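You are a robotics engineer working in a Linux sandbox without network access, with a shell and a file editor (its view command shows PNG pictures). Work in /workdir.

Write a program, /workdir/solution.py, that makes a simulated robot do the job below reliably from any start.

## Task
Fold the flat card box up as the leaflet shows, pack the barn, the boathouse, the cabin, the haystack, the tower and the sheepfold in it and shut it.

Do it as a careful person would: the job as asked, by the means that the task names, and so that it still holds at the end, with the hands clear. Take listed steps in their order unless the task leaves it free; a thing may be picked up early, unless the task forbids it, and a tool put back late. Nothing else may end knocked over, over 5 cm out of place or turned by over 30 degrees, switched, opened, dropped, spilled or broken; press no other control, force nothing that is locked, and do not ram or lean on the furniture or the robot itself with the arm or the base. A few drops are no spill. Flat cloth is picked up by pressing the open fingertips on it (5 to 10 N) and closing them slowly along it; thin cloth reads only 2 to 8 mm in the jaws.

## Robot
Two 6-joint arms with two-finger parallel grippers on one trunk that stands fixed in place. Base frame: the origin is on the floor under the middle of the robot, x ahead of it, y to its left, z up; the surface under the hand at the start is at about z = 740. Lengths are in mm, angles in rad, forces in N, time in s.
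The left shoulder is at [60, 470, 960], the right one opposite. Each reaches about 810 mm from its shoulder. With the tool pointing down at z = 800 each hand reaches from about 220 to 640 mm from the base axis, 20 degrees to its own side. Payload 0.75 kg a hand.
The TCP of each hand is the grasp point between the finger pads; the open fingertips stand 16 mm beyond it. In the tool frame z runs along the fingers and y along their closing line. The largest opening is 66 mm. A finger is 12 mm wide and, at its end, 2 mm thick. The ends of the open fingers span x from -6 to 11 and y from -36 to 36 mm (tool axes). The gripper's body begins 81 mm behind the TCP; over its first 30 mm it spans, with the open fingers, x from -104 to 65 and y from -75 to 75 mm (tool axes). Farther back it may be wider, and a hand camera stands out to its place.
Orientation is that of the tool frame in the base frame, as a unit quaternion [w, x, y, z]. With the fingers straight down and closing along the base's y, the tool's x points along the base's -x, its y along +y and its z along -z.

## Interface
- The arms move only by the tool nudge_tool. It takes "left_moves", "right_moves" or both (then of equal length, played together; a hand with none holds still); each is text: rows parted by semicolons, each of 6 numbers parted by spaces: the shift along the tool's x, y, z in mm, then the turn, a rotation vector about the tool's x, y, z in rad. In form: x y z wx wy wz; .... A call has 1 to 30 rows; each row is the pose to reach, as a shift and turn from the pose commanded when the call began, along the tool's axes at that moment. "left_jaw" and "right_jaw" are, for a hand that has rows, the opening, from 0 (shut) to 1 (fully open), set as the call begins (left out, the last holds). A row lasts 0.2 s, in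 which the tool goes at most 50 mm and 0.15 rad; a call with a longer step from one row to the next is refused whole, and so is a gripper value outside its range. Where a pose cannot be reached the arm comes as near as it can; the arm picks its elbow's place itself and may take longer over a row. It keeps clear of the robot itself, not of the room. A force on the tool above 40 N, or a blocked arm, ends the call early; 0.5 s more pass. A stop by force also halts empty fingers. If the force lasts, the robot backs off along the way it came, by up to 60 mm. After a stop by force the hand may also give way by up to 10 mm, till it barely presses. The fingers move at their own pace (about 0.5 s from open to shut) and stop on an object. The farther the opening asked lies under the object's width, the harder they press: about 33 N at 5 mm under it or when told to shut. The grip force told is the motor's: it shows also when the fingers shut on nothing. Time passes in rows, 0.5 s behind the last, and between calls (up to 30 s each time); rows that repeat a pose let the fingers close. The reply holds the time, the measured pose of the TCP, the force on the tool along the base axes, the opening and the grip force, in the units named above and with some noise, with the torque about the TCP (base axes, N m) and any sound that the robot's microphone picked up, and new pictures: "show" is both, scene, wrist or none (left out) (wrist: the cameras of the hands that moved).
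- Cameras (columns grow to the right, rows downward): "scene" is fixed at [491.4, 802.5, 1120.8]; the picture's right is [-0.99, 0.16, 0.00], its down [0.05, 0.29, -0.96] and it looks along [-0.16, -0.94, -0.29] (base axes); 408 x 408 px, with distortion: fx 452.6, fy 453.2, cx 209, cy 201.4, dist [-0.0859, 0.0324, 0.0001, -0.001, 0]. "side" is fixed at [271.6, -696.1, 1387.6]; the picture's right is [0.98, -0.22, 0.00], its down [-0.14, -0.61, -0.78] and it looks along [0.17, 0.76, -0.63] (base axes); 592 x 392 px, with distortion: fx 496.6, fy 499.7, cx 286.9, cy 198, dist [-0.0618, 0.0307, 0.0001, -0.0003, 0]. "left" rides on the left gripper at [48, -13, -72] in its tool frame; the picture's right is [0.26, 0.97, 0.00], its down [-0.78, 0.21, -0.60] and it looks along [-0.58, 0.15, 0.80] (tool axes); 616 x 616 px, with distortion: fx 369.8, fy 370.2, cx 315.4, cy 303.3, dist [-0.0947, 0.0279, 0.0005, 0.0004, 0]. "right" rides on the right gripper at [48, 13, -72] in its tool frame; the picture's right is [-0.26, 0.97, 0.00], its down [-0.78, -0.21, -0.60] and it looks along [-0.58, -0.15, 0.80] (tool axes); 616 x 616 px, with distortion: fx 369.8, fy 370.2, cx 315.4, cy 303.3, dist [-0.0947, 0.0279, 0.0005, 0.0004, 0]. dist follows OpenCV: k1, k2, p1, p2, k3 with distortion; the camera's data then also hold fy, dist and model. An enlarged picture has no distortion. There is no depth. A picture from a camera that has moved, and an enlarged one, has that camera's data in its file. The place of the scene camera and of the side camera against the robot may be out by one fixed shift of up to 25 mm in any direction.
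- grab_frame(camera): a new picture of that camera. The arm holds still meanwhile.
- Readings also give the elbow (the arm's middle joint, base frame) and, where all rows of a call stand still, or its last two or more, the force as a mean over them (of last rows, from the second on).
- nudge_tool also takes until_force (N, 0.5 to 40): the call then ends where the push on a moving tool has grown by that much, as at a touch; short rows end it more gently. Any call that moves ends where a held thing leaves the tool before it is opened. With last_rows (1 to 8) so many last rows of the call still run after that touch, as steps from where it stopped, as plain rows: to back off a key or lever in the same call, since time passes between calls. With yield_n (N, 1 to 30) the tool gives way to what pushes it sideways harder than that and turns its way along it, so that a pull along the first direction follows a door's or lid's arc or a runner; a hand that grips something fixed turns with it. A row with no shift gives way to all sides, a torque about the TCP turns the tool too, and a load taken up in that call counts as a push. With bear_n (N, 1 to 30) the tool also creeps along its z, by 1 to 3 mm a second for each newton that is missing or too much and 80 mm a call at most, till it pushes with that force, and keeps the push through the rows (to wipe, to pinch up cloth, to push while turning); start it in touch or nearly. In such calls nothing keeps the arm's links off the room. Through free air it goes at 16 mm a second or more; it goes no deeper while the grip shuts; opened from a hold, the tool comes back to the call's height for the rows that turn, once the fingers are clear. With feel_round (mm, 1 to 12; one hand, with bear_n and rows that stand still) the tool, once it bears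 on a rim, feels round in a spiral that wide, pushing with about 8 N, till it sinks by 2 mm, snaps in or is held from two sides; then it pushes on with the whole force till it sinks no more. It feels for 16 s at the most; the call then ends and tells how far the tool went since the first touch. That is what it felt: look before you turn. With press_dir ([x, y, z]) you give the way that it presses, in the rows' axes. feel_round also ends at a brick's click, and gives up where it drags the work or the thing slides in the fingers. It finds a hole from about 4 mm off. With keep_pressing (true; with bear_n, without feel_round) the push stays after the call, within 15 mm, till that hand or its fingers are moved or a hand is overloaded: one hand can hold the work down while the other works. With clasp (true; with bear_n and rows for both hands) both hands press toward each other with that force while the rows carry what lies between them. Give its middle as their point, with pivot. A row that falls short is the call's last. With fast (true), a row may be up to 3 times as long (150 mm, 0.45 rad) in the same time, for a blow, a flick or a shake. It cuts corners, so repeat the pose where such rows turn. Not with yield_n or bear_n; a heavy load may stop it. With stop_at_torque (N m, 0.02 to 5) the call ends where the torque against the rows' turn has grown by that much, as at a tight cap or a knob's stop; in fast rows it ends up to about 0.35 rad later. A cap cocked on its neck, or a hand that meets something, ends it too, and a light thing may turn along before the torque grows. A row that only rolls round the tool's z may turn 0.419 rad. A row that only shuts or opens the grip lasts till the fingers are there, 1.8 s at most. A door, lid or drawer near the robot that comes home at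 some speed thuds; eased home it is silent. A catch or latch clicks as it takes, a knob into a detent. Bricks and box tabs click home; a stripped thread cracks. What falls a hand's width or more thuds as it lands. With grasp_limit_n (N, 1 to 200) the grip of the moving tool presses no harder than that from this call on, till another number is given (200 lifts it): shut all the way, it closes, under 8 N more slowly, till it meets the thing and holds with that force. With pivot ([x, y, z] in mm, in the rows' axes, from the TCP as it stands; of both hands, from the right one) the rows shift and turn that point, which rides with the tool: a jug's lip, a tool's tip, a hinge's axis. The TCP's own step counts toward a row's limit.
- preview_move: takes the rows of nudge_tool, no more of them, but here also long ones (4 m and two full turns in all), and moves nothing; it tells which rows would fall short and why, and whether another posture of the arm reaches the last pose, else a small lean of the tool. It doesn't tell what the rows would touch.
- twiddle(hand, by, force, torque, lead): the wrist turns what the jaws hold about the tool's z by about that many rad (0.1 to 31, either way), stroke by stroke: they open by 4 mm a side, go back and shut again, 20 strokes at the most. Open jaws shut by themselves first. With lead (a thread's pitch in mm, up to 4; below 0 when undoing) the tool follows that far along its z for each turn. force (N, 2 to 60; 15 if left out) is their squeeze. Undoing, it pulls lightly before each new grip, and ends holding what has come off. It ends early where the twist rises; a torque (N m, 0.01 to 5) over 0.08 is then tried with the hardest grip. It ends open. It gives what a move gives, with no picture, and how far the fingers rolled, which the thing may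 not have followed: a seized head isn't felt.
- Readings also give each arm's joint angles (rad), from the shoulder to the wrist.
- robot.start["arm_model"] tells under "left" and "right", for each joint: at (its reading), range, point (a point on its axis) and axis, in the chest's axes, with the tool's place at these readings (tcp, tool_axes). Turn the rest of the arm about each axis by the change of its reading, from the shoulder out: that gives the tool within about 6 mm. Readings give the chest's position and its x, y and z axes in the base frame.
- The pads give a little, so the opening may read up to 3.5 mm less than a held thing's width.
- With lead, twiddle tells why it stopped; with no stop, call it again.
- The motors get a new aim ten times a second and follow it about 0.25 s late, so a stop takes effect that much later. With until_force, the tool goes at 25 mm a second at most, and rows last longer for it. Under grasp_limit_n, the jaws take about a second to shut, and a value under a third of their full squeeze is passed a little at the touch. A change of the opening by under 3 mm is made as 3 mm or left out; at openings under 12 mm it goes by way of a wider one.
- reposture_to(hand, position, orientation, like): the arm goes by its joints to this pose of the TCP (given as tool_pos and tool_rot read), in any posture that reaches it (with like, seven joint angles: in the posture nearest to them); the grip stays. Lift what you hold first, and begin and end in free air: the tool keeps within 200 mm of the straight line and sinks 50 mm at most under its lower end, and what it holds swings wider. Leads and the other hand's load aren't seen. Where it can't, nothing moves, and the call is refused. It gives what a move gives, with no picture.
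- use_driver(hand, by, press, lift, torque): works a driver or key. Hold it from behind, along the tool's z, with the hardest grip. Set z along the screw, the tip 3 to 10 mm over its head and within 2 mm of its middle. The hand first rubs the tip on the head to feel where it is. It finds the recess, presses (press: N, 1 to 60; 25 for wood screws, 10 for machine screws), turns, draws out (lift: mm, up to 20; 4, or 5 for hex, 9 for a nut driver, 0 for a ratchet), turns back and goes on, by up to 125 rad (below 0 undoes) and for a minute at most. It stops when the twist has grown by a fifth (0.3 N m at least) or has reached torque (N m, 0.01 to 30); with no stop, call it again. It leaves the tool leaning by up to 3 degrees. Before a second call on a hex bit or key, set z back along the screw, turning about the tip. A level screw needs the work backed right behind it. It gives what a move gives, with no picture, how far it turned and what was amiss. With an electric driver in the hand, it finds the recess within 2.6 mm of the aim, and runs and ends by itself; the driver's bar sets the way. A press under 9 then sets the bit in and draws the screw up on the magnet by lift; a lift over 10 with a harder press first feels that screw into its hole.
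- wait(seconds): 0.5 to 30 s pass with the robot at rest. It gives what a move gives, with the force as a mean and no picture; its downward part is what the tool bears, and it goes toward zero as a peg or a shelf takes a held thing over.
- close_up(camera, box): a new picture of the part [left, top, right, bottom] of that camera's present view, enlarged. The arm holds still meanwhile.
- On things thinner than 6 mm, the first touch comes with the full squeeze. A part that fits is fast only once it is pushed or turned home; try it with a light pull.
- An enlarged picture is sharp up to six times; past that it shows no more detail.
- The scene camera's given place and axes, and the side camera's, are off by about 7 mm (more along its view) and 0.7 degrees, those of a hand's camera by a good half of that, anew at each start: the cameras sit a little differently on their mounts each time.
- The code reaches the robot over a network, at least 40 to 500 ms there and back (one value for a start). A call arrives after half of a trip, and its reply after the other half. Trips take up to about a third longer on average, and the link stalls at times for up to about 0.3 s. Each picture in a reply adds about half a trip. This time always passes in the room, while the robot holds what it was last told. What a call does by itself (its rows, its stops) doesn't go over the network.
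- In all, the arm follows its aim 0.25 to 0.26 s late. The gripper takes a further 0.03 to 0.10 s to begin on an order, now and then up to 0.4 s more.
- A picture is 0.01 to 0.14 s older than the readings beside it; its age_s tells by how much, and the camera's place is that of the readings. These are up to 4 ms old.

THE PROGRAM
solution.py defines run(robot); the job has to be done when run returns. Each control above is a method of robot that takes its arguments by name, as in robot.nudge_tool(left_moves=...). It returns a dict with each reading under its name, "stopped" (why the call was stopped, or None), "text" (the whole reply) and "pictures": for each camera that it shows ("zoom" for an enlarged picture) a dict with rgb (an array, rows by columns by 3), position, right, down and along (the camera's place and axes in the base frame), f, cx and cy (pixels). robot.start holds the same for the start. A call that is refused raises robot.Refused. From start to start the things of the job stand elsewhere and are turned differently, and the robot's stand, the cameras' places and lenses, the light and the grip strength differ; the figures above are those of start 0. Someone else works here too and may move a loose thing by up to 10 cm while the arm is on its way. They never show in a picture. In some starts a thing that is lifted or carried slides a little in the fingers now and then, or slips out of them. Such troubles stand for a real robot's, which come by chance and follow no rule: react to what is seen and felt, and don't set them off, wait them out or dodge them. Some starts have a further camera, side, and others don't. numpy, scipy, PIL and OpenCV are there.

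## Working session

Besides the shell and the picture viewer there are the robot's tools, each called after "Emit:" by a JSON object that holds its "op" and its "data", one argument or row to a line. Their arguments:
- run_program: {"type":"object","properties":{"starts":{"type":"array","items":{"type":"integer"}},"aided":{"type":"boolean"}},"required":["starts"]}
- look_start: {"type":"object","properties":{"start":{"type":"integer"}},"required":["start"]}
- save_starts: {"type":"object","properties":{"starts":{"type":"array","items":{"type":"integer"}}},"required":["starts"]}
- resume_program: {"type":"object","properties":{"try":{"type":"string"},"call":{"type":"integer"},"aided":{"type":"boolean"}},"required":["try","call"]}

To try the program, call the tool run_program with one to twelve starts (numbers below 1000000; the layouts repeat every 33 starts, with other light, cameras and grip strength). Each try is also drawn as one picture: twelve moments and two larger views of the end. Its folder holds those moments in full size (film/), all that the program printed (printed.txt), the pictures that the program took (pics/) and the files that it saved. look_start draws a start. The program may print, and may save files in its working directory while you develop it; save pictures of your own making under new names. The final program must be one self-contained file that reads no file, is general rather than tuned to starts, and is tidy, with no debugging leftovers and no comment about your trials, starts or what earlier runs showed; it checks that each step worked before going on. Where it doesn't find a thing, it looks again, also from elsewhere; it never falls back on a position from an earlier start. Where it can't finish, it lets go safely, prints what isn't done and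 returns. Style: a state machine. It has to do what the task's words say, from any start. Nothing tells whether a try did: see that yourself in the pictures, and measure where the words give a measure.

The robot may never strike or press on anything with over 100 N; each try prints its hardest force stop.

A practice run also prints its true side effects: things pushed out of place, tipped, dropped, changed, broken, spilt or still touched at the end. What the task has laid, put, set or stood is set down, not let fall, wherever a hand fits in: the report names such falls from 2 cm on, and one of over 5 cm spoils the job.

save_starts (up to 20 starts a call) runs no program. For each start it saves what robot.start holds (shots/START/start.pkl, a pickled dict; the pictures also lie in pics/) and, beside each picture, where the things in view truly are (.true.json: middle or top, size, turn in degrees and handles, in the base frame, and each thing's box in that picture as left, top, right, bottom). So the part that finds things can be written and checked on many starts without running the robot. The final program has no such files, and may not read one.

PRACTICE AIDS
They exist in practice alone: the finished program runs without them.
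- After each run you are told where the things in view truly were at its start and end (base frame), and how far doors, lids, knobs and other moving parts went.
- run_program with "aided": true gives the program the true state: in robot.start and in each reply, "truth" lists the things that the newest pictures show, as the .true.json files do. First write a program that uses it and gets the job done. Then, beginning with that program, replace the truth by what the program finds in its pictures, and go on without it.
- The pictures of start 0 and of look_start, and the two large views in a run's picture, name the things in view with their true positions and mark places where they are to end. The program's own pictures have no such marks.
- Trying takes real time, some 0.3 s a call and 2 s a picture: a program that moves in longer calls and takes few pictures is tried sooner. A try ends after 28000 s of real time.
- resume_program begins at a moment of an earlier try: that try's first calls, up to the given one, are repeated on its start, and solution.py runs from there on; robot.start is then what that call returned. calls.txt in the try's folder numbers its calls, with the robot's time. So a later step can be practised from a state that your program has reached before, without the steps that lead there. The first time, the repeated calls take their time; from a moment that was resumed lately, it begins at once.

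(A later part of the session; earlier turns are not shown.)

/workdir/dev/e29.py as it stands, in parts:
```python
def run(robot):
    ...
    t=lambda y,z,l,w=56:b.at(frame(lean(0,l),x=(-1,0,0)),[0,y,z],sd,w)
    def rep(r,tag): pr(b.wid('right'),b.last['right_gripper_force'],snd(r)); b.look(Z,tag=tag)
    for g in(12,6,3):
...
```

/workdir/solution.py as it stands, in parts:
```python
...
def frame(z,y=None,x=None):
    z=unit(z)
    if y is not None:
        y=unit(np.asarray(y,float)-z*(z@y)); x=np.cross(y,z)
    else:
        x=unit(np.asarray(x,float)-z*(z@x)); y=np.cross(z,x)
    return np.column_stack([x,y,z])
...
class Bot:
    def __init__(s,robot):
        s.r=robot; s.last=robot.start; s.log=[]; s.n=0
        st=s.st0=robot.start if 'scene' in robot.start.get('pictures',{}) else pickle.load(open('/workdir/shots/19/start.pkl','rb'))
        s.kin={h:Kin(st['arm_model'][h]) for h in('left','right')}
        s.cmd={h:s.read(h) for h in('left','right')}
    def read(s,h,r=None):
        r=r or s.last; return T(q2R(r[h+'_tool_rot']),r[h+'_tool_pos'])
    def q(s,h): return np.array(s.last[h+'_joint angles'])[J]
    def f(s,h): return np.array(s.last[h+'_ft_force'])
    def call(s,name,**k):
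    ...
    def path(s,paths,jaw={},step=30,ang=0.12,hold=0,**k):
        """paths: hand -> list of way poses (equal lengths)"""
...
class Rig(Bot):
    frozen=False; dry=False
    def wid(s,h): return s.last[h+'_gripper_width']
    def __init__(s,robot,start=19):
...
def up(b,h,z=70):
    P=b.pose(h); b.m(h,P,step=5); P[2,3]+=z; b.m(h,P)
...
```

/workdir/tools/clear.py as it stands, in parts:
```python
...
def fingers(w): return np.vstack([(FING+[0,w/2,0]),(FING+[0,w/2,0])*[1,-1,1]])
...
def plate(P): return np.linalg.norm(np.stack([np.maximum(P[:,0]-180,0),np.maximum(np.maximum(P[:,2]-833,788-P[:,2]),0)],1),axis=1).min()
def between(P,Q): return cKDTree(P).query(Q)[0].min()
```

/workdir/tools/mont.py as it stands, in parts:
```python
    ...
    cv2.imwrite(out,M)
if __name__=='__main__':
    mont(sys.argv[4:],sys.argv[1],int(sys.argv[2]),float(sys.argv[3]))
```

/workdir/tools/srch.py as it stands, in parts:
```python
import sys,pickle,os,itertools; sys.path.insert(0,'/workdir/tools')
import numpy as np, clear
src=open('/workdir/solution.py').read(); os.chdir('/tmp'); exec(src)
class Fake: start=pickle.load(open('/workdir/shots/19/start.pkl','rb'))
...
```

View /workdir/v/a.png

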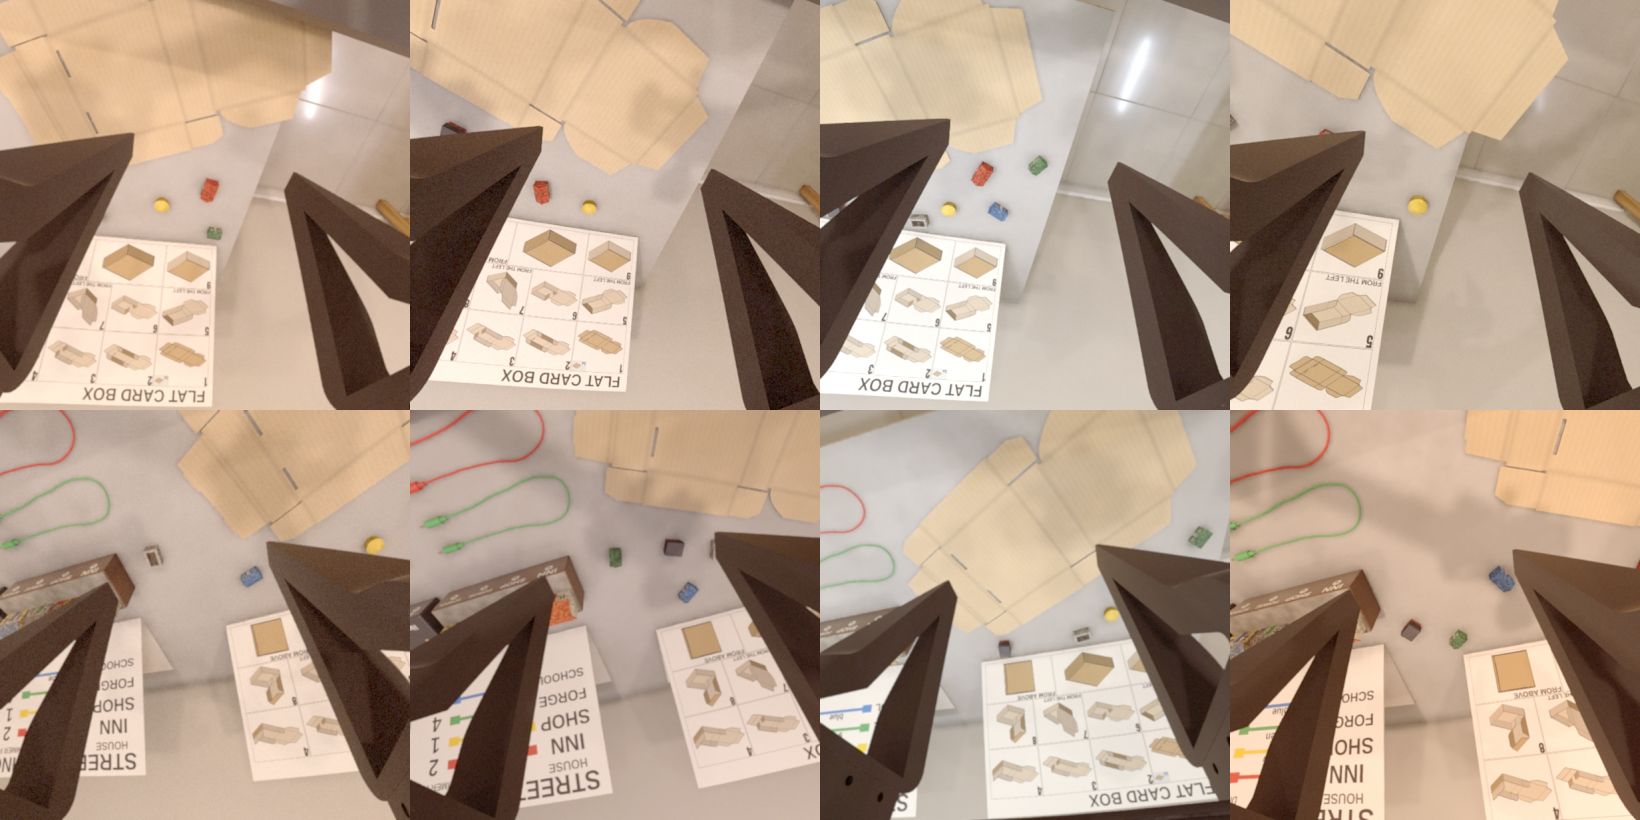

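```bash
mkdir -p /workdir/fin; cd /workdir; cat > fin/a_geom.py <<'E'
"""Fold a flat postal box, pack six model buildings in it and shut it.

Lengths are in mm and angles in degrees, apart from joint angles (rad).  The box frame has its
origin under the middle of the box's floor, y towards the lid and z up.
"""
import cv2
import numpy as np
from scipy.ndimage import map_coordinates
from scipy.optimize import least_squares
from scipy.spatial import cKDTree
from scipy.spatial.transform import Rotation

HANDS = ("left", "right")
TABLE_Z = 740.0
X, Y, Z = np.eye(3)
NO_FORCE = np.zeros(3)


class Trouble(Exception):
    """A step cannot go on as planned."""


# ------------------------------------------------------------------------------------ geometry

def vec(*values):
    return np.array(values, float)


def unit(v):
    v = np.asarray(v, float)
    return v / np.maximum(np.linalg.norm(v, axis=-1, keepdims=True), 1e-9)


def cos(degrees):
    return np.cos(np.radians(degrees))


def sin(degrees):
    return np.sin(np.radians(degrees))


def angle_of(x, y):
    return np.degrees(np.arctan2(y, x))


def rotation(rotvec):
    return cv2.Rodrigues(np.asarray(rotvec, float))[0]


def rotvec_of(matrix):
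    return Rotation.from_matrix(matrix).as_rotvec()


def turn(axis, degrees):
    return rotation(axis * np.radians(degrees))


def pose(rot=np.eye(3), position=(0, 0, 0)):
    matrix = np.eye(4)
    matrix[:3, :3] = rot
    matrix[:3, 3] = position
    return matrix


def shift(x, y, z):
    return pose(position=(x, y, z))


def on_table(x, y, yaw):
    return pose(turn(Z, yaw), (x, y, TABLE_Z))


def yaw_of(p):
    return angle_of(p[0, 0], p[1, 0])


def inverse(p):
    return pose(p[:3, :3].T, -p[:3, :3].T @ p[:3, 3])


def apply(p, points):
    return np.asarray(points, float) @ p[:3, :3].T + p[:3, 3]


def twist(v):
    """The pose of a small motion: three turns (degrees), then three shifts."""
    return pose(rotation(np.radians(v[:3])), v[3:6])


def twist_of(p):
    return np.r_[np.degrees(rotvec_of(p[:3, :3])), p[:3, 3]]


def blend(a, b, share):
    rot = a[:3, :3] @ rotation(share * rotvec_of(a[:3, :3].T @ b[:3, :3]))
    return pose(rot, a[:3, 3] + share * (b[:3, 3] - a[:3, 3]))


def gap(a, b):
    """Distance (mm) and angle (rad) between two poses."""
    return np.linalg.norm(a[:3, 3] - b[:3, 3]), np.linalg.norm(rotvec_of(a[:3, :3].T @ b[:3, :3]))


def tool(fingers, camera_side):
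    """Tool orientation from the way the fingers point and the side its camera is on."""
    z = unit(fingers)
    x = unit(np.asarray(camera_side, float) - z * (z @ camera_side))
    return np.column_stack([x, np.cross(z, x), z])


def lean(towards_x, towards_y):
    """Straight down, with the fingertips swung so many degrees towards +x and +y."""
    return unit([np.tan(np.radians(towards_x)), np.tan(np.radians(towards_y)), -1])


def in_xy(degrees):
    return vec(cos(degrees), sin(degrees), 0)


def in_yz(degrees):
    return vec(0, cos(degrees), sin(degrees))

E
cat > fin/b_arm.py <<'E'

# ---------------------------------------------------------------------------------------- arms

JOINTS = [0, 1, 3, 4, 5, 6]
UPPER_ARM, ELBOW_BEND = np.hypot(60, 300), np.arctan2(60, 300)
FOREARM, WRIST_TO_TCP, WRIST_REACH = 300.0, 199.8, 603.0
OPEN = 66.0
JOINT_STIFFNESS = vec(127, 260, 230, 40, 130, 15)      # N m / rad


def fingertip(finger=0, width=0.0):
    """A fingertip in the tool frame; finger is +1 or -1 along y, 0 for the middle."""
    return vec(2, finger * width / 2, 17)


def tip_at(rot, point, finger=0, width=0.0):
    return pose(rot, np.asarray(point, float) - rot @ fingertip(finger, width))


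def finger_towards(rot, direction):
    return 1 if rot[:, 1] @ direction > 0 else -1


class Arm:
    """Kinematics of one arm, what has been learnt of its errors, and its present aim."""

    def __init__(self, name, start):
        model = start["arm_model"][name]
        self.name = name
        self.sign = np.sign(model["axis"][0][2])
        self.limits = np.array(model["range"])[JOINTS] + [0.03, -0.03]
        self.shoulder = vec(60, -470 * self.sign, 960)
        self.offset = np.zeros(6)       # true joint angles less the readings
        self.lift = 0.0                 # true height of the fingertips less the reckoned one
        self.take(start)
        self.given_mount = inverse(self.reading) @ camera_pose(start["pictures"][name])
        self.mount = self.given_mount
        self.drift = np.zeros(6)        # the way each joint moved last, -1 to 1
        self.stand_still()

    def take(self, reply):
        w, x, y, z = reply[self.name + "_tool_rot"]
        self.reading = pose(Rotation.from_quat([x, y, z, w]).as_matrix(), reply[self.name + "_tool_pos"])
        self.width = reply[self.name + "_gripper_width"]
        self.force = np.array(reply[self.name + "_ft_force"])

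    def stand_still(self):
        self.command = self.reading
        self.aim = self.joints()
        self.push = NO_FORCE

    def joints(self):
        return self.solve(self.reading)[0] + self.offset

    def pose(self):
        """Where the tool truly is."""
        return shift(0, 0, self.lift) @ self.forward(self.joints())

    def aimed_pose(self):
        return shift(0, 0, self.lift) @ self.forward(self.aim)

    def chain(self, q):
        """Tool pose, joint axes and points on them."""
        base = rotation(Z * self.sign * q[0])
        elbow = self.shoulder + UPPER_ARM * (base @ rotation(Y * (q[1] + ELBOW_BEND)))[:, 2]
        fore = base @ rotation(Y * (q[1] + q[2]))
        wrist = elbow + FOREARM * fore[:, 2]
        rolled = fore @ rotation(Z * self.sign * q[3])
        rot = rolled @ rotation(Y * q[4]) @ rotation(Z * self.sign * q[5])
        axes = np.array([Z * self.sign, base[:, 1], base[:, 1],
                         self.sign * fore[:, 2], rolled[:, 1], self.sign * rot[:, 2]])
        points = np.array([self.shoulder, self.shoulder, elbow, wrist, wrist, wrist])
        return pose(rot, wrist + WRIST_TO_TCP * rot[:, 2]), axes, points

    def forward(self, q):
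        return self.chain(q)[0]

    def solve(self, goal):
        """Joint angles for a tool pose, and the room (about mm) that is left to reach and limits."""
        v = goal[:3, 3] - WRIST_TO_TCP * goal[:3, 2] - self.shoulder
        span = np.linalg.norm(v)
        bend = np.arccos(np.clip((span ** 2 - UPPER_ARM ** 2 - FOREARM ** 2) / (2 * UPPER_ARM * FOREARM), -1, 1))
        pitch = (np.arctan2(np.hypot(v[0], v[1]), v[2]) - ELBOW_BEND
                 - np.arctan2(FOREARM * np.sin(bend), UPPER_ARM + FOREARM * np.cos(bend)))
        heading = np.arctan2(v[1], v[0])
        w = (rotation(Z * heading) @ rotation(Y * (pitch + bend + ELBOW_BEND))).T @ goal[:3, :3]
        q = vec(self.sign * heading, pitch, bend + ELBOW_BEND, self.sign * np.arctan2(w[1, 2], w[0, 2]),
                np.arccos(np.clip(w[2, 2], -1, 1)), self.sign * np.arctan2(w[2, 1], -w[2, 0]))
        read = q - self.offset
        inside = np.minimum(read - self.limits[:, 0], self.limits[:, 1] - read).min()
        return q, min(WRIST_REACH - span, 200 * inside)

    def room(self, goal):
        return self.solve(goal)[1]

    def commands(self, goals, pushes, frozen):
        """Poses to command so that the soft, sticky joints end at the goals, pushing as asked."""
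        solved = [self.solve(shift(0, 0, -self.lift) @ goal) for goal in goals]
        if min(room for _, room in solved) < -2:
            raise Trouble(f"the {self.name} arm cannot reach")
        out = []
        for (q, _), push in zip(solved, pushes):
            if not frozen:
                self.drift = np.clip(self.drift + (q - self.aim) / np.radians(0.08), -1, 1)
            self.aim, self.push = q, push
            tcp, axes, points = self.chain(q)
            out.append(self.forward(q - self.offset + self.lag(tcp, points)
                                    + np.cross(axes, tcp[:3, 3] - points) @ push / 1000 / JOINT_STIFFNESS))
        return out

    def lag(self, tcp, points):
        """How far friction keeps each joint behind its command; the shoulder's grows with the reach."""
        lever = np.linalg.norm((0.5 * (tcp[:3, 3] + points[3]) - self.shoulder)[:2])
        raising = np.clip(1.25 + (lever - 430) * 0.0058, 1.0, 2.2)
        friction = vec(0.15, (raising + 0.75) / 2, 0.42, 0.15, 0.3, 0.15)
        return np.radians(vec(0, (0.75 - raising) / 2, 0, 0, 0, 0) + friction * self.drift)


def camera_pose(picture):
    u, _, vt = np.linalg.svd(np.column_stack([picture["right"], picture["down"], picture["along"]]))
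    return pose(u @ vt, picture["position"])


class Rig:
    """Both arms.  Poses and forces are given in the frame `self.frame`."""

    def __init__(self, robot):
        self.robot = robot
        self.arms = {hand: Arm(hand, robot.start) for hand in HANDS}
        self.frame = np.eye(4)
        self.clicks = 0

    def call(self, name, **arguments):
        try:
            reply = getattr(self.robot, name)(**arguments)
        except self.robot.Refused as refusal:
            raise Trouble(f"{name} was refused: {refusal}") from None
        if "left_tool_pos" in reply:
            for arm in self.arms.values():
                arm.take(reply)
        self.clicks += reply.get("text", "").count("click")
        return reply

    def wait(self, seconds):
        self.call("wait", seconds=seconds)

    def pose(self, hand):
        return inverse(self.frame) @ self.arms[hand].pose()

    def tip(self, hand, finger=0):
        return apply(self.pose(hand), fingertip(finger, self.arms[hand].width))

    def play(self, commands, jaws, **options):
        """Send commanded poses, a row each; returns why the robot stopped, if it did."""
        count = len(next(iter(commands.values())))
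        for first in range(0, count, 30):
            arguments = dict(options)
            for hand, poses in commands.items():
                back = inverse(self.arms[hand].command)
                steps = [back @ p for p in poses[first:first + 30]]
                arguments[hand + "_moves"] = ";".join(
                    "%.2f %.2f %.2f %.4f %.4f %.4f" % (*s[:3, 3], *rotvec_of(s[:3, :3])) for s in steps)
                if hand in jaws and first == 0:
                    arguments[hand + "_jaw"] = float(np.clip(jaws[hand] / OPEN, 0, 1))
            reply = self.call("nudge_tool", **arguments)
            for hand, poses in commands.items():
                self.arms[hand].command = poses[first:first + 30][-1]
            if reply.get("stopped"):
                return reply["stopped"]
        return None

    def rows(self, commands):
        """The commands with rows put in wherever a step is longer than the robot allows."""
        last = {hand: self.arms[hand].command for hand in commands}
        out = {hand: [] for hand in commands}
        for row in zip(*commands.values()):
            gaps = np.array([gap(last[hand], p) for hand, p in zip(commands, row)])
            count = max(1, int(np.ceil((gaps / [48, 0.145]).max())))
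            for hand, p in zip(commands, row):
                out[hand] += [blend(last[hand], p, (i + 1) / count) for i in range(count)]
                last[hand] = p
        return out

    def move_both(self, ways, jaws=None, step=20.0, swing=0.12, rest=0, frozen=False, **options):
        """Move hands together through poses or (pose, force) pairs, `step` mm and `swing` rad a row."""
        goals, pushes = {hand: [] for hand in ways}, {hand: [] for hand in ways}
        now = {hand: (self.arms[hand].aimed_pose(), self.arms[hand].push) for hand in ways}
        for way in zip(*ways.values()):
            way = [w if isinstance(w, tuple) else (w, NO_FORCE) for w in way]
            then = {hand: (self.frame @ p, self.frame[:3, :3] @ f) for hand, (p, f) in zip(ways, way)}
            sizes = np.array([(*gap(now[h][0], then[h][0]), np.linalg.norm(then[h][1] - now[h][1])) for h in ways])
            count = max(1, int(np.ceil((sizes / [step, swing, 3.0]).max())))
            for hand in ways:
                (p0, f0), (p1, f1) = now[hand], then[hand]
                for share in np.arange(1, count + 1) / count:
                    goals[hand].append(blend(p0, p1, share))
                    pushes[hand].append(f0 + share * (f1 - f0))
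            now = then
        commands = {hand: self.arms[hand].commands(goals[hand], pushes[hand], frozen) for hand in ways}
        commands = self.rows({hand: poses + poses[-1:] * rest for hand, poses in commands.items()})
        stopped = self.play(commands, jaws or {}, **options)
        if stopped:
            self.after_stop(ways)
        return stopped

    def after_stop(self, moved):
        """A stop makes the measured poses the commanded ones; a hand that was pressing presses again."""
        for hand, arm in self.arms.items():
            wanted = arm.command
            if hand in moved or not arm.push.any():
                arm.stand_still()
            else:
                arm.command = arm.reading
                self.play({hand: [blend(arm.reading, wanted, share) for share in (0.25, 0.5, 0.75, 1)]}, {})

    def move(self, hand, *ways, jaw=None, **options):
        """One hand.  Springy card that shifts between the jaws stops the call: it is then finished."""
        stopped = self.move_both({hand: ways}, {} if jaw is None else {hand: jaw}, **options)
        if stopped and "held thing" in stopped:
            self.move_both({hand: ways[-1:]}, **options)
        return stopped

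    def travel(self, goals, jaws=None):
        """Through free air, joint by joint, no lower than the lower end of the way."""
        ends = {hand: self.arms[hand].solve(self.frame @ goal)[0] for hand, goal in goals.items()}
        ways = {}
        for hand, end in ends.items():
            arm = self.arms[hand]
            poses = [arm.forward(arm.aim + share * (end - arm.aim)) for share in np.linspace(0, 1, 7)]
            lowest = min(poses[0][2, 3], poses[-1][2, 3])
            raised = [shift(0, 0, max(0, lowest - p[2, 3])) @ p for p in poses[1:-1]]
            ways[hand] = [inverse(self.frame) @ (r if arm.room(r) > 5 else p)
                          for r, p in zip(raised, poses[1:-1])] + [goals[hand]]
        if self.move_both(ways, jaws, step=44, swing=0.14):
            raise Trouble("a hand met something on its way")

    def grab(self, hand):
        return next(iter(self.call("grab_frame", camera=hand)["pictures"].values()))

    def viewpoint(self, hand, rot, target, distance):
        """The tool pose from which the camera sees the target clear of the fingers."""
        mount = self.arms[hand].mount
        sight = unit(mount[:3, 2] - 0.4 * mount[:3, 1])
        return pose(rot, np.asarray(target, float) - rot @ (mount[:3, 3] + distance * sight))

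E
cat > fin/z_dev.py <<'E'

import pickle, time, sys
np.set_printoptions(precision=1, suppress=True, linewidth=200)
OUT = open('o.txt', 'w')
def pr(*a): print(*a, file=OUT, flush=True)
LOG = []; CALLS = []
_call = Rig.call
def _c(s, name, **k):
    r = _call(s, name, **k)
    CALLS.append(dict(name=name, cmd={h: a.command for h, a in s.arms.items()}, drift={h: a.drift for h, a in s.arms.items()}, aim={h: a.aim for h, a in s.arms.items()},
                      reply={k: v for k, v in r.items() if k not in ('pictures', 'truth')}))
    if r.get('stopped'): pr('STOP', r['stopped'][:90])
    s.last = r
    return r
Rig.call = _c
def things(r):
    t = r.get('truth') or []
    if isinstance(t, dict):
        t = t['things'] if 'things' in t else [x for v in t.values() for x in (v['things'] if isinstance(v, dict) else v)]
    return {x['name'].replace('flat card box ', ''): x for x in t}
E
cat > fin/g1.py <<'E'
OVER = {'left': [((0, 0), -X, (330, 110), 380), ((12, -8), -X, (540, 140), 330)],
        'right': [((0, 0), -X, (330, -130), 380), ((12, 8), -X, (540, -170), 330)]}
FINE = {'left': [((0, 0), -X, (-40, 200), 230), ((0, -55), -X, (-90, 130), 230), ((0, -35), Y, (0, 130), 260), ((0, -40), X, (90, 170), 220),
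                 ((0, -20), (1, 0.3, 0), (-80, 150), 190), ((25, -25), (-1, 1, 0), (90, 90), 210), ((-15, -30), (-1, -0.6, 0), (-90, -30), 200), ((0, -35), Y, (0, -80), 240)],
        'right': [((0, 0), -X, (-40, -110), 230), ((0, 50), -X, (-80, -90), 230), ((0, 25), -Y, (0, -110), 250), ((0, 15), X, (80, -110), 200),
                  ((-13, 0), Y, (60, -150), 190), ((13, 0), Y, (-80, -120), 190), ((25, 25), (-1, -1, 0), (90, -30), 210), ((0, 35), -Y, (0, 80), 240)]}
def park(h): return tip_at(tool(-Z, -X), (300, 330 if h == 'left' else -330, 1000))
def run(robot):
    b = Rig(robot); t0 = time.time(); start = {k: v for k, v in robot.start.items()}
    def snap(h, tag):
        p = b.grab(h); LOG.append(dict(tag=tag, hand=h, pic=p, truth=things(b.last), width=b.arms[h].width, reading=b.arms[h].reading))
    for i in range(2):
        b.travel({h: b.viewpoint(h, tool(lean(*OVER[h][i][0]), OVER[h][i][1]), (*OVER[h][i][2], 740), OVER[h][i][3]) for h in HANDS}, {h: 66 if i == 0 else 0 for h in HANDS})
        for h in HANDS: snap(h, 'over%d' % i)
    b.travel({h: park(h) for h in HANDS})
    for h in HANDS:
        for i, (l, c, p, d) in enumerate(FINE[h]):
            b.travel({h: b.viewpoint(h, tool(lean(*l), np.array(c, float)), (375 + p[0], -35 + p[1], 740), d)}, {h: 66 if i in (0, 2, 5) else 0}); snap(h, 'fine%d' % i)
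        b.travel({h: park(h)})
    pickle.dump(dict(start=start, log=LOG, calls=CALLS), open('log.pkl', 'wb')); pr('real', time.time() - t0, t0)
E
cat > mk2.sh <<'E'
#!/bin/bash
cd /workdir; out=""; for f in "$@"; do out="$out $(ls fin/$f*.py | head -1)"; done; cat $out > solution.py; python3 -m py_compile solution.py
E
chmod +x mk2.sh; ./mk2.sh a_ b_ z_ g1
cat > tools/dry2.py <<'E'
"""dry run with a perfect fake robot: reach and clearances between pictures"""
import sys,pickle,os; sys.path.insert(0,'/workdir/tools'); os.chdir('/tmp')
import numpy as np, clear
from scipy.spatial.transform import Rotation as Ro
G={}; exec(open('/workdir/solution.py').read(),G)
class Fake:
    class Refused(Exception): pass
    def __init__(s,n):
        s.start=pickle.load(open('/workdir/shots/%d/start.pkl'%n,'rb')); s.A={h:G['Arm'](h,s.start) for h in('left','right')}; s.P={h:a.reading for h,a in s.A.items()}; s.w={h:66 for h in s.A}; s.worst={}; s.t=0
    def reply(s):
        r=dict(text='',stopped=None,time=s.t)
        for h,P in s.P.items():
            q=Ro.from_matrix(P[:3,:3]).as_quat(); r.update({h+'_tool_pos':P[:3,3],h+'_tool_rot':q[[3,0,1,2]],h+'_gripper_width':s.w[h],h+'_ft_force':[0,0,0],h+'_gripper_force':0})
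        return r
    def nudge_tool(s,**k):
        P0=dict(s.P); R={h:[np.array(r.split(),float) for r in k[h+'_moves'].split(';')] for h in s.P if h+'_moves' in k}; n=len(next(iter(R.values()))); s.t+=0.2*n+0.7
        for h in R:
            if h+'_jaw' in k: s.w[h]=66*k[h+'_jaw']
        for i in range(n):
            for h in R:
                P=P0[h]@G['pose'](G['rotation'](R[h][i][3:]),R[h][i][:3]); d,a=G['gap'](P,s.P[h]); assert d<50 and a<0.15; s.P[h]=P
            if i%2 and i<n-1: continue
            X={}
            for h,a in s.A.items():
                q,room=a.solve(s.P[h]); X[h]=clear.hand(s.P[h],s.w[h],a.chain(q)[2])
                if h in R:
                    for kk,v in(('plate',clear.plate(X[h])),('table',X[h][clear.NF:,2].min()-740),('tip',X[h][:,2].min()-740),('room',room),('q5lo',np.degrees(q[4]))): s.worst[kk]=min(s.worst.get(kk,999),v)
            s.worst['hands']=min(s.worst.get('hands',999),clear.between(X['left'],X['right']))
        return s.reply()
    def wait(s,seconds): s.t+=seconds; return s.reply()
    def show(s,tag):
        print('%-12s t%4.0f'%(tag,s.t),' '.join('%s %.0f'%kv for kv in s.worst.items())); s.worst={}
    def grab_frame(s,camera):
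        s.t+=0.3; s.show(camera); C=s.P[camera]@s.A[camera].given_mount
        return dict(pictures={camera:dict(s.start['pictures'][camera],position=C[:3,3],right=C[:3,0],down=C[:3,1],along=C[:3,2])})
if __name__=='__main__':
    f=Fake(int(sys.argv[1]) if len(sys.argv)>1 else 19); G['DRY']=f; G['run'](f); f.show('end')
E
python3 tools/dry2.py
```

```text
left         t   2 plate 218 table 324 tip 242 room 88 q5lo 83 hands 65
right        t   2 
left         t   5 plate 210 table 274 tip 207 room 93 q5lo 63 hands 76
right        t   5 
left         t   9 plate 145 table 213 tip 130 room 117 q5lo 62 hands 252
left         t  13 plate 30 table 60 tip 60 room 105 q5lo 50 hands 363
left         t  17 plate 39 table 66 tip 50 room 110 q5lo 43 hands 423
left         t  26 plate 149 table 108 tip 90 room 43 q5lo 44 hands 423
left         t  37 plate 84 table 114 tip 92 room 54 q5lo 34 hands 350
left         t  42 plate 80 table 123 tip 74 room 156 q5lo 15 hands 321
left         t  45 plate 101 table 113 tip 80 room 110 q5lo 18 hands 262
left         t  50 plate 113 table 124 tip 91 room 112 q5lo 39 hands 204
right        t  56 plate 144 table 175 tip 130 room 124 q5lo 43 hands 222
right        t  59 plate 53 table 88 tip 88 room 109 q5lo 46 hands 351
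right        t  63 plate 58 table 90 tip 66 room 114 q5lo 46 hands 418
right        t  66 plate 163 table 163 tip 96 room 57 q5lo 47 hands 399
right        t  75 plate 186 table 156 tip 87 room 68 q5lo 56 hands 365
right        t  77 plate 43 table 165 tip 89 room 33 q5lo 44 hands 361
right        t  82 plate 64 table 123 tip 86 room 64 q5lo 14 hands 346
right        t  84 plate 134 table 126 tip 84 room 143 q5lo 19 hands 279
end          t  88 plate 154 table 168 tip 133 room 151 q5lo 41 hands 285
```

Emit:
{"op": "run_program", "data": {
  "starts": [12,19,45,8,13,52],
  "aided": true
}}

```text
start 12: the program ran to its end; ended at 92 s after 44 calls; force stops 0; side effects: none; picture: runs/055_start12/film.png
truly, at the start (base frame, mm): flat card box middle [383.0, -34.0, 741.0], turned 3.0 degrees; barn middle [566.0, 57.0, 752.0], turned 108.0 degrees; flat card box inside top [383.0, -32.0, 743.0], turned 3.0 degrees; boathouse middle [581.0, -50.0, 752.0], turned 137.0 degrees; cabin middle [560.0, 119.0, 751.0], turned -20.0 degrees; haystack middle [566.0, 204.0, 752.0], turned 23.0 degrees; tower middle [548.0, -189.0, 751.0], turned -15.0 degrees; sheepfold middle [478.0, -300.0, 748.0], turned 115.0 degrees; flat card box lid middle [373.0, 163.0, 741.0], turned to 0.0 degrees (shut 90.0, open 0.0); flat card box left lid wing middle [277.0, 162.0, 741.0], turned to 0.0 degrees (shut 90.0, open 0.0); flat card box back wall middle [378.0, 67.0, 741.0], turned to -0.0 degrees (shut 90.0, open 0.0); flat card box left front ear middle [282.0, -141.0, 741.0], turned to -0.0 degrees (shut 90.0, open 0.0); flat card box left back ear middle [272.0, 62.0, 741.0], turned to 0.0 degrees (shut 90.0, open 0.0); flat card box wall top middle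 [389.0, -163.0, 741.0], turned to -0.0 degrees (shut 90.0, open 0.0); flat card box front wall middle [388.0, -135.0, 741.0], turned to -0.0 degrees (shut 90.0, open 0.0); flat card box inner wall middle [390.0, -190.0, 741.0], turned to 0.0 degrees (shut 90.0, open 0.0)
truly, at the end (base frame, mm): flat card box middle [383.0, -34.0, 741.0], turned 3.0 degrees; barn middle [566.0, 57.0, 752.0], turned 108.0 degrees; flat card box inside top [383.0, -32.0, 743.0], turned 3.0 degrees; boathouse middle [581.0, -50.0, 752.0], turned 137.0 degrees; cabin middle [560.0, 119.0, 751.0], turned -20.0 degrees; haystack middle [566.0, 204.0, 752.0], turned 23.0 degrees; tower middle [548.0, -189.0, 751.0], turned -15.0 degrees; sheepfold middle [478.0, -300.0, 748.0], turned 115.0 degrees; green lead middle [323.0, -408.0, 742.0]; red lead middle [226.0, -408.0, 742.0]; flat card box lid flap middle [369.0, 254.0, 741.0], turned to 0.0 degrees (shut 90.0, open 0.0); flat card box inner wall middle [390.0, -190.0, 741.0], turned to 0.0 degrees (shut 90.0, open 0.0); flat card box left lid wing middle [277.0, 162.0, 741.0], turned to 0.0 degrees (shut 90.0, open 0.0); flat card box lid middle [373.0, 163.0, 741.0], turned to 0.0 degrees (shut 90.0, open 0.0); flat card box wall top middle [389.0, -163.0, 741.0], turned to -0.0 degrees (shut 90.0, open 0.0); green jack plug middle [300.0, -535.0, 746.0], turned 180.0 degrees
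truly, parts that move: flat card box lid turns from 90 (shut) to 0 (open) degrees: 0 at the start, 0 to 0 on the way, 0 at the end; flat card box left lid wing turns from 90 (shut) to 0 (open) degrees: 0 at the start, 0 to 0 on the way, 0 at the end; flat card box back wall turns from 90 (shut) to 0 (open) degrees: -0 at the start, -0 to -0 on the way, -0 at the end; flat card box left front ear turns from 90 (shut) to 0 (open) degrees: -0 at the start, -0 to -0 on the way, -0 at the end; flat card box left back ear turns from 90 (shut) to 0 (open) degrees: 0 at the start, 0 to 0 on the way, 0 at the end; flat card box wall top turns from 90 (shut) to 0 (open) degrees: -0 at the start, -0 to -0 on the way, -0 at the end; flat card box front wall turns from 90 (shut) to 0 (open) degrees: -0 at the start, -0 to -0 on the way, -0 at the end; flat card box inner wall turns from 90 (shut) to 0 (open) degrees: 0 at the start, 0 to 0 on the way, 0 at the end

start 19: the program ran to its end; ended at 96 s after 44 calls; force stops 0; side effects: none; picture: runs/055_start19/film.png
truly, at the start (base frame, mm): flat card box middle [369.0, -51.0, 741.0], turned 2.0 degrees; barn middle [539.0, -30.0, 752.0], turned 32.0 degrees; flat card box inside top [369.0, -49.0, 743.0], turned 2.0 degrees; boathouse middle [575.0, 189.0, 752.0], turned -65.0 degrees; cabin middle [493.0, -312.0, 751.0], turned 58.0 degrees; haystack middle [578.0, 82.0, 752.0], turned -3.0 degrees; tower middle [577.0, -117.0, 751.0], turned 35.0 degrees; sheepfold middle [568.0, 28.0, 748.0], turned -149.0 degrees; flat card box wall top middle [373.0, -180.0, 741.0], turned to -0.0 degrees (shut 90.0, open 0.0); flat card box front wall middle [372.0, -152.0, 741.0], turned to -0.0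 degrees (shut 90.0, open 0.0); flat card box inner wall middle [373.0, -208.0, 741.0], turned to 0.0 degrees (shut 90.0, open 0.0); flat card box right front ear middle [478.0, -150.0, 741.0], turned to -0.0 degrees (shut 90.0, open 0.0); flat card box left front ear middle [266.0, -156.0, 741.0], turned to -0.0 degrees (shut 90.0, open 0.0); flat card box lid middle [363.0, 146.0, 741.0], turned to 0.0 degrees (shut 90.0, open 0.0); flat card box left lid wing middle [267.0, 147.0, 741.0], turned to 0.0 degrees (shut 90.0, open 0.0); flat card box back wall middle [366.0, 50.0, 741.0], turned to -0.0 degrees (shut 90.0, open 0.0)
truly, at the end (base frame, mm): flat card box middle [369.0, -51.0, 741.0], turned 2.0 degrees; barn middle [539.0, -30.0, 752.0], turned 32.0 degrees; flat card box inside top [369.0, -49.0, 743.0], turned 2.0 degrees; boathouse middle [575.0, 189.0, 752.0], turned -65.0 degrees; cabin middle [493.0, -312.0, 751.0], turned 58.0 degrees; haystack middle [578.0, 82.0, 752.0], turned -3.0 degrees; tower middle [577.0, -117.0, 751.0], turned 35.0 degrees; sheepfold middle [568.0, 28.0, 748.0], turned -149.0 degrees; green lead middle [323.0, -408.0, 742.0]; red lead middle [226.0, -408.0, 742.0]; flat card box lid flap middle [361.0, 238.0, 741.0], turned to 0.0 degrees (shut 90.0, open 0.0); flat card box inner wall middle [373.0, -208.0, 741.0], turned to 0.0 degrees (shut 90.0, open 0.0); flat card box wall top middle [373.0, -180.0, 741.0], turned to -0.0 degrees (shut 90.0, open 0.0); flat card box left front ear middle [266.0, -156.0, 741.0], turned to -0.0 degrees (shut 90.0, open 0.0); flat card box left lid wing middle [267.0, 147.0, 741.0], turned to 0.0 degrees (shut 90.0, open 0.0); flat card box front wall middle [372.0, -152.0,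 741.0], turned to -0.0 degrees (shut 90.0, open 0.0)
truly, parts that move: flat card box wall top turns from 90 (shut) to 0 (open) degrees: -0 at the start, -0 to -0 on the way, -0 at the end; flat card box front wall turns from 90 (shut) to 0 (open) degrees: -0 at the start, -0 to -0 on the way, -0 at the end; flat card box inner wall turns from 90 (shut) to 0 (open) degrees: 0 at the start, 0 to 0 on the way, 0 at the end; flat card box right front ear turns from 90 (shut) to 0 (open) degrees: -0 at the start, -0 to -0 on the way, -0 at the end; flat card box left front ear turns from 90 (shut) to 0 (open) degrees: -0 at the start, -0 to -0 on the way, -0 at the end; flat card box lid turns from 90 (shut) to 0 (open) degrees: 0 at the start, 0 to 0 on the way, 0 at the end; flat card box left lid wing turns from 90 (shut) to 0 (open) degrees: 0 at the start, 0 to 0 on the way, 0 at the end; flat card box back wall turns from 90 (shut) to 0 (open) degrees: -0 at the start, -0 to -0 on the way, -0 at the end

start 45: the program ran to its end; ended at 83 s after 44 calls; force stops 0; side effects: none; picture: runs/055_start45/film.png
truly, at the start (base frame, mm): flat card box middle [383.0, -34.0, 741.0], turned 3.0 degrees; barn middle [566.0, 57.0, 752.0], turned 108.0 degrees; flat card box inside top [383.0, -32.0, 743.0], turned 3.0 degrees; boathouse middle [581.0, -50.0, 752.0], turned 137.0 degrees; cabin middle [560.0, 119.0, 751.0], turned -20.0 degrees; haystack middle [566.0, 204.0, 752.0], turned 23.0 degrees; tower middle [548.0, -189.0, 751.0], turned -15.0 degrees; sheepfold middle [478.0, -300.0, 748.0], turned 115.0 degrees; flat card box inner wall middle [390.0, -190.0, 741.0], turned to 0.0 degrees (shut 90.0, open 0.0); flat card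 box left lid wing middle [277.0, 162.0, 741.0], turned to 0.0 degrees (shut 90.0, open 0.0); flat card box lid middle [373.0, 163.0, 741.0], turned to 0.0 degrees (shut 90.0, open 0.0); flat card box wall top middle [389.0, -163.0, 741.0], turned to -0.0 degrees (shut 90.0, open 0.0); flat card box front wall middle [388.0, -135.0, 741.0], turned to -0.0 degrees (shut 90.0, open 0.0); flat card box back wall middle [378.0, 67.0, 741.0], turned to -0.0 degrees (shut 90.0, open 0.0); flat card box left back ear middle [272.0, 62.0, 741.0], turned to 0.0 degrees (shut 90.0, open 0.0); flat card box left front ear middle [282.0, -141.0, 741.0], turned to -0.0 degrees (shut 90.0, open 0.0)
truly, at the end (base frame, mm): flat card box middle [383.0, -34.0, 741.0], turned 3.0 degrees; barn middle [566.0, 57.0, 752.0], turned 108.0 degrees; flat card box inside top [383.0, -32.0, 743.0], turned 3.0 degrees; boathouse middle [581.0, -50.0, 752.0], turned 137.0 degrees; cabin middle [560.0, 119.0, 751.0], turned -20.0 degrees; haystack middle [566.0, 204.0, 752.0], turned 23.0 degrees; tower middle [548.0, -189.0, 751.0], turned -15.0 degrees; sheepfold middle [478.0, -300.0, 748.0], turned 115.0 degrees; green lead middle [323.0, -408.0, 742.0]; flat card box lid flap middle [369.0, 255.0, 741.0], turned to 0.0 degrees (shut 90.0, open 0.0); red lead middle [226.0, -408.0, 742.0]; flat card box inner wall middle [390.0, -190.0, 741.0], turned to 0.0 degrees (shut 90.0, open 0.0); flat card box left lid wing middle [277.0, 162.0, 741.0], turned to 0.0 degrees (shut 90.0, open 0.0); flat card box lid middle [373.0, 163.0, 741.0], turned to 0.0 degrees (shut 90.0, open 0.0); flat card box wall top middle [389.0, -163.0, 741.0], turned to -0.0 degrees (shut 90.0, open 0.0); green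 jack plug middle [301.0, -535.0, 746.0], turned -180.0 degrees
truly, parts that move: flat card box inner wall turns from 90 (shut) to 0 (open) degrees: 0 at the start, 0 to 0 on the way, 0 at the end; flat card box left lid wing turns from 90 (shut) to 0 (open) degrees: 0 at the start, 0 to 0 on the way, 0 at the end; flat card box lid turns from 90 (shut) to 0 (open) degrees: 0 at the start, 0 to 0 on the way, 0 at the end; flat card box wall top turns from 90 (shut) to 0 (open) degrees: -0 at the start, -0 to -0 on the way, -0 at the end; flat card box front wall turns from 90 (shut) to 0 (open) degrees: -0 at the start, -0 to -0 on the way, -0 at the end; flat card box back wall turns from 90 (shut) to 0 (open) degrees: -0 at the start, -0 to -0 on the way, -0 at the end; flat card box left back ear turns from 90 (shut) to 0 (open) degrees: 0 at the start, 0 to 0 on the way, 0 at the end; flat card box left front ear turns from 90 (shut) to 0 (open) degrees: -0 at the start, -0 to -0 on the way, -0 at the end

start 8: the program ran to its end; ended at 89 s after 44 calls; force stops 0; side effects: none; picture: runs/055_start8/film.png
truly, at the start (base frame, mm): flat card box middle [335.0, -37.0, 741.0], turned 7.0 degrees; barn middle [565.0, 193.0, 752.0], turned 120.0 degrees; flat card box inside top [335.0, -35.0, 743.0], turned 7.0 degrees; boathouse middle [544.0, -40.0, 752.0], turned 168.0 degrees; cabin middle [512.0, 164.0, 751.0], turned -117.0 degrees; haystack middle [524.0, -97.0, 752.0], turned -172.0 degrees; tower middle [583.0, -223.0, 751.0], turned -106.0 degrees; sheepfold middle [499.0, -224.0, 748.0], turned 126.0 degrees; flat card box inner wall middle [354.0, -193.0, 741.0], turned to 0.0 degrees (shut 90.0, open 0.0);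 flat card box wall top middle [350.0, -165.0, 741.0], turned to -0.0 degrees (shut 90.0, open 0.0); flat card box front wall middle [347.0, -138.0, 741.0], turned to -0.0 degrees (shut 90.0, open 0.0); flat card box right front ear middle [453.0, -126.0, 741.0], turned to -0.0 degrees (shut 90.0, open 0.0); flat card box left front ear middle [242.0, -151.0, 741.0], turned to -0.0 degrees (shut 90.0, open 0.0); flat card box right side middle [440.0, -24.0, 741.0], turned to -0.0 degrees (shut 90.0, open 0.0); flat card box lid middle [312.0, 159.0, 741.0], turned to 0.0 degrees (shut 90.0, open 0.0); flat card box right lid wing middle [406.0, 173.0, 741.0], turned to 0.0 degrees (shut 90.0, open 0.0)
truly, at the end (base frame, mm): flat card box middle [335.0, -37.0, 741.0], turned 7.0 degrees; barn middle [565.0, 193.0, 752.0], turned 120.0 degrees; flat card box inside top [335.0, -35.0, 743.0], turned 7.0 degrees; boathouse middle [544.0, -40.0, 752.0], turned 168.0 degrees; cabin middle [512.0, 164.0, 751.0], turned -117.0 degrees; haystack middle [524.0, -97.0, 752.0], turned -172.0 degrees; tower middle [583.0, -223.0, 751.0], turned -106.0 degrees; sheepfold middle [499.0, -224.0, 748.0], turned 126.0 degrees; green lead middle [323.0, -408.0, 742.0]; flat card box lid flap middle [301.0, 250.0, 741.0], turned to 0.0 degrees (shut 90.0, open 0.0); red lead middle [226.0, -408.0, 742.0]; flat card box inner wall middle [354.0, -193.0, 741.0], turned to 0.0 degrees (shut 90.0, open 0.0); flat card box wall top middle [350.0, -165.0, 741.0], turned to -0.0 degrees (shut 90.0, open 0.0); flat card box lid middle [312.0, 159.0, 741.0], turned to 0.0 degrees (shut 90.0, open 0.0); green jack plug middle [300.0, -535.0, 746.0], turned 180.0 degrees; flat card box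 right lid wing middle [406.0, 173.0, 741.0], turned to 0.0 degrees (shut 90.0, open 0.0)
truly, parts that move: flat card box inner wall turns from 90 (shut) to 0 (open) degrees: 0 at the start, 0 to 0 on the way, 0 at the end; flat card box wall top turns from 90 (shut) to 0 (open) degrees: -0 at the start, -0 to -0 on the way, -0 at the end; flat card box front wall turns from 90 (shut) to 0 (open) degrees: -0 at the start, -0 to -0 on the way, -0 at the end; flat card box right front ear turns from 90 (shut) to 0 (open) degrees: -0 at the start, -0 to -0 on the way, -0 at the end; flat card box left front ear turns from 90 (shut) to 0 (open) degrees: -0 at the start, -0 to -0 on the way, -0 at the end; flat card box right side turns from 90 (shut) to 0 (open) degrees: -0 at the start, -0 to -0 on the way, -0 at the end; flat card box lid turns from 90 (shut) to 0 (open) degrees: 0 at the start, 0 to 0 on the way, 0 at the end; flat card box right lid wing turns from 90 (shut) to 0 (open) degrees: 0 at the start, 0 to 0 on the way, 0 at the end

start 13: the program ran to its end; ended at 94 s after 44 calls; force stops 0; side effects: none; picture: runs/055_start13/film.png
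truly, at the start (base frame, mm): flat card box middle [349.0, -4.0, 741.0], turned -11.0 degrees; barn middle [594.0, 213.0, 752.0], turned -130.0 degrees; flat card box inside top [349.0, -3.0, 743.0], turned -11.0 degrees; boathouse middle [590.0, -82.0, 752.0], turned -43.0 degrees; cabin middle [537.0, 254.0, 751.0], turned 68.0 degrees; haystack middle [539.0, -19.0, 752.0], turned 90.0 degrees; tower middle [588.0, 42.0, 751.0], turned -109.0 degrees; sheepfold middle [551.0, -194.0, 748.0], turned 98.0 degrees; flat card box lid middle [387.0, 189.0, 741.0], turned to 0.0 degrees (shut 90.0, open 0.0); flat card box left lid wing middle [294.0, 211.0, 741.0], turned to 0.0 degrees (shut 90.0, open 0.0); flat card box front wall middle [329.0, -104.0, 741.0], turned to -0.0 degrees (shut 90.0, open 0.0); flat card box wall top middle [324.0, -131.0, 741.0], turned to -0.0 degrees (shut 90.0, open 0.0); flat card box lid flap middle [405.0, 279.0, 741.0], turned to 0.0 degrees (shut 90.0, open 0.0); flat card box inner wall middle [318.0, -158.0, 741.0], turned to 0.0 degrees (shut 90.0, open 0.0); flat card box back wall middle [369.0, 95.0, 741.0], turned to -0.0 degrees (shut 90.0, open 0.0); flat card box right front ear middle [433.0, -125.0, 741.0], turned to -0.0 degrees (shut 90.0, open 0.0)
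truly, at the end (base frame, mm): flat card box middle [349.0, -4.0, 741.0], turned -11.0 degrees; barn middle [594.0, 213.0, 752.0], turned -130.0 degrees; flat card box inside top [349.0, -3.0, 743.0], turned -11.0 degrees; boathouse middle [590.0, -82.0, 752.0], turned -43.0 degrees; cabin middle [537.0, 254.0, 751.0], turned 68.0 degrees; haystack middle [539.0, -19.0, 752.0], turned 90.0 degrees; tower middle [588.0, 42.0, 751.0], turned -109.0 degrees; sheepfold middle [551.0, -194.0, 748.0], turned 98.0 degrees; red lead middle [276.0, -308.0, 742.0]; green lead middle [373.0, -308.0, 742.0]; red jack plug middle [299.0, -435.0, 746.0], turned -180.0 degrees; red jack plug middle [253.0, -435.0, 746.0], turned 180.0 degrees; green jack plug middle [350.0, -435.0, 746.0], turned 180.0 degrees; flat card box left lid wing middle [294.0, 211.0, 741.0], turned to 0.0 degrees (shut 90.0, open 0.0); flat card box lid flap middle [405.0, 279.0, 741.0], turned to 0.0 degrees (shut 90.0, open 0.0); green jack plug middle [396.0, -435.0, 746.0], turned -180.0 degrees
truly, parts that move: flat card box lid turns from 90 (shut) to 0 (open) degrees: 0 at the start, 0 to 0 on the way, 0 at the end; flat card box left lid wing turns from 90 (shut) to 0 (open) degrees: 0 at the start, 0 to 0 on the way, 0 at the end; flat card box front wall turns from 90 (shut) to 0 (open) degrees: -0 at the start, -0 to -0 on the way, -0 at the end; flat card box wall top turns from 90 (shut) to 0 (open) degrees: -0 at the start, -0 to -0 on the way, -0 at the end; flat card box lid flap turns from 90 (shut) to 0 (open) degrees: 0 at the start, 0 to 0 on the way, 0 at the end; flat card box inner wall turns from 90 (shut) to 0 (open) degrees: 0 at the start, 0 to 0 on the way, 0 at the end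; flat card box back wall turns from 90 (shut) to 0 (open) degrees: -0 at the start, -0 to -0 on the way, -0 at the end; flat card box right front ear turns from 90 (shut) to 0 (open) degrees: -0 at the start, -0 to -0 on the way, -0 at the end

start 52: the program ran to its end; ended at 83 s after 44 calls; force stops 0; side effects: none; picture: runs/055_start52/film.png
truly, at the start (base frame, mm): flat card box middle [369.0, -51.0, 741.0], turned 2.0 degrees; barn middle [539.0, -30.0, 752.0], turned 32.0 degrees; flat card box inside top [369.0, -49.0, 743.0], turned 2.0 degrees; boathouse middle [575.0, 189.0, 752.0], turned -65.0 degrees; cabin middle [493.0, -312.0, 751.0], turned 58.0 degrees; haystack middle [578.0, 82.0, 752.0], turned -3.0 degrees; tower middle [577.0, -117.0, 751.0], turned 35.0 degrees; sheepfold middle [568.0, 28.0, 748.0], turned -149.0 degrees; flat card box lid middle [363.0, 146.0, 741.0], turned to 0.0 degrees (shut 90.0, open 0.0); flat card box back wall middle [366.0, 50.0, 741.0], turned to -0.0 degrees (shut 90.0, open 0.0); flat card box left lid wing middle [267.0, 147.0, 741.0], turned to 0.0 degrees (shut 90.0, open 0.0); flat card box left back ear middle [260.0, 47.0, 741.0], turned to 0.0 degrees (shut 90.0, open 0.0); flat card box lid flap middle [361.0, 238.0, 741.0], turned to 0.0 degrees (shut 90.0, open 0.0); flat card box right lid wing middle [459.0, 152.0, 741.0], turned to 0.0 degrees (shut 90.0, open 0.0); flat card box right back ear middle [472.0, 53.0, 741.0], turned to 0.0 degrees (shut 90.0, open 0.0); flat card box left side middle [263.0, -54.0, 741.0], turned to -0.0 degrees (shut 90.0, open 0.0)
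truly, at the end (base frame, mm): flat card box middle [369.0, -51.0, 741.0], turned 2.0 degrees; barn middle [539.0, -30.0, 752.0], turned 32.0 degrees; flat card box inside top [369.0, -49.0, 743.0], turned 2.0 degrees; boathouse middle [575.0, 189.0, 752.0], turned -65.0 degrees; cabin middle [493.0, -312.0, 751.0], turned 58.0 degrees; haystack middle [578.0, 82.0, 752.0], turned -3.0 degrees; tower middle [577.0, -117.0, 751.0], turned 35.0 degrees; sheepfold middle [568.0, 28.0, 748.0], turned -149.0 degrees; green lead middle [323.0, -408.0, 742.0]; red lead middle [226.0, -408.0, 742.0]; flat card box lid flap middle [361.0, 238.0, 741.0], turned to 0.0 degrees (shut 90.0, open 0.0); flat card box inner wall middle [373.0, -208.0, 741.0], turned to 0.0 degrees (shut 90.0, open 0.0); flat card box wall top middle [373.0, -180.0, 741.0], turned to -0.0 degrees (shut 90.0, open 0.0); flat card box left front ear middle [266.0, -156.0, 741.0], turned to -0.0 degrees (shut 90.0, open 0.0); flat card box front wall middle [372.0, -152.0, 741.0], turned to -0.0 degrees (shut 90.0, open 0.0); flat card box left lid wing middle [267.0, 147.0, 741.0], turned to 0.0 degrees (shut 90.0, open 0.0)
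truly, parts that move: flat card box lid turns from 90 (shut) to 0 (open) degrees: 0 at the start, 0 to 0 on the way, 0 at the end; flat card box back wall turns from 90 (shut) to 0 (open) degrees: -0 at the start, -0 to -0 on the way, -0 at the end; flat card box left lid wing turns from 90 (shut) to 0 (open) degrees: 0 at the start, 0 to 0 on the way, 0 at the end; flat card box left back ear turns from 90 (shut) to 0 (open) degrees: 0 at the start, 0 to 0 on the way, 0 at the end; flat card box lid flap turns from 90 (shut) to 0 (open) degrees: 0 at the start, 0 to 0 on the way, 0 at the end; flat card box right lid wing turns from 90 (shut) to 0 (open) degrees: 0 at the start, 0 to 0 on the way, 0 at the end; flat card box right back ear turns from 90 (shut) to 0 (open) degrees: 0 at the start, 0 to 0 on the way, 0 at the end; flat card box left side turns from 90 (shut) to 0 (open) degrees: -0 at the start, -0 to -0 on the way, -0 at the end
```

```bash
cd /workdir; for d in $(ls -d runs/* | tail -6); do echo $d $(cat $d/o.txt); done
```

```text
runs/055_start12 real 103.11894631385803 1798491212.096791
runs/055_start13 real 111.15765976905823 1798491197.6130962
runs/055_start19 real 107.91809010505676 1798491196.7552443
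runs/055_start45 real 94.82704901695251 1798491211.1380851
runs/055_start52 real 104.79957365989685 1798491198.0265422
runs/055_start8 real 103.99323511123657 1798491196.5865898
```

```bash
cd /workdir
python3 - <<'E'
import pickle,cv2,numpy as np
D=pickle.load(open('runs/055_start13/log.pkl','rb'))
ims=[]
for l in D['log']:
    im=cv2.resize(l['pic']['rgb'][...,::-1],(300,300),interpolation=cv2.INTER_AREA); cv2.putText(im,l['hand'][0]+l['tag'],(3,14),0,0.5,(0,255,0)); ims.append(im)
cv2.imwrite('v/a.png',np.vstack([np.hstack(ims[i:i+5]) for i in range(0,20,5)]))
E
```

```text
(no output)
```

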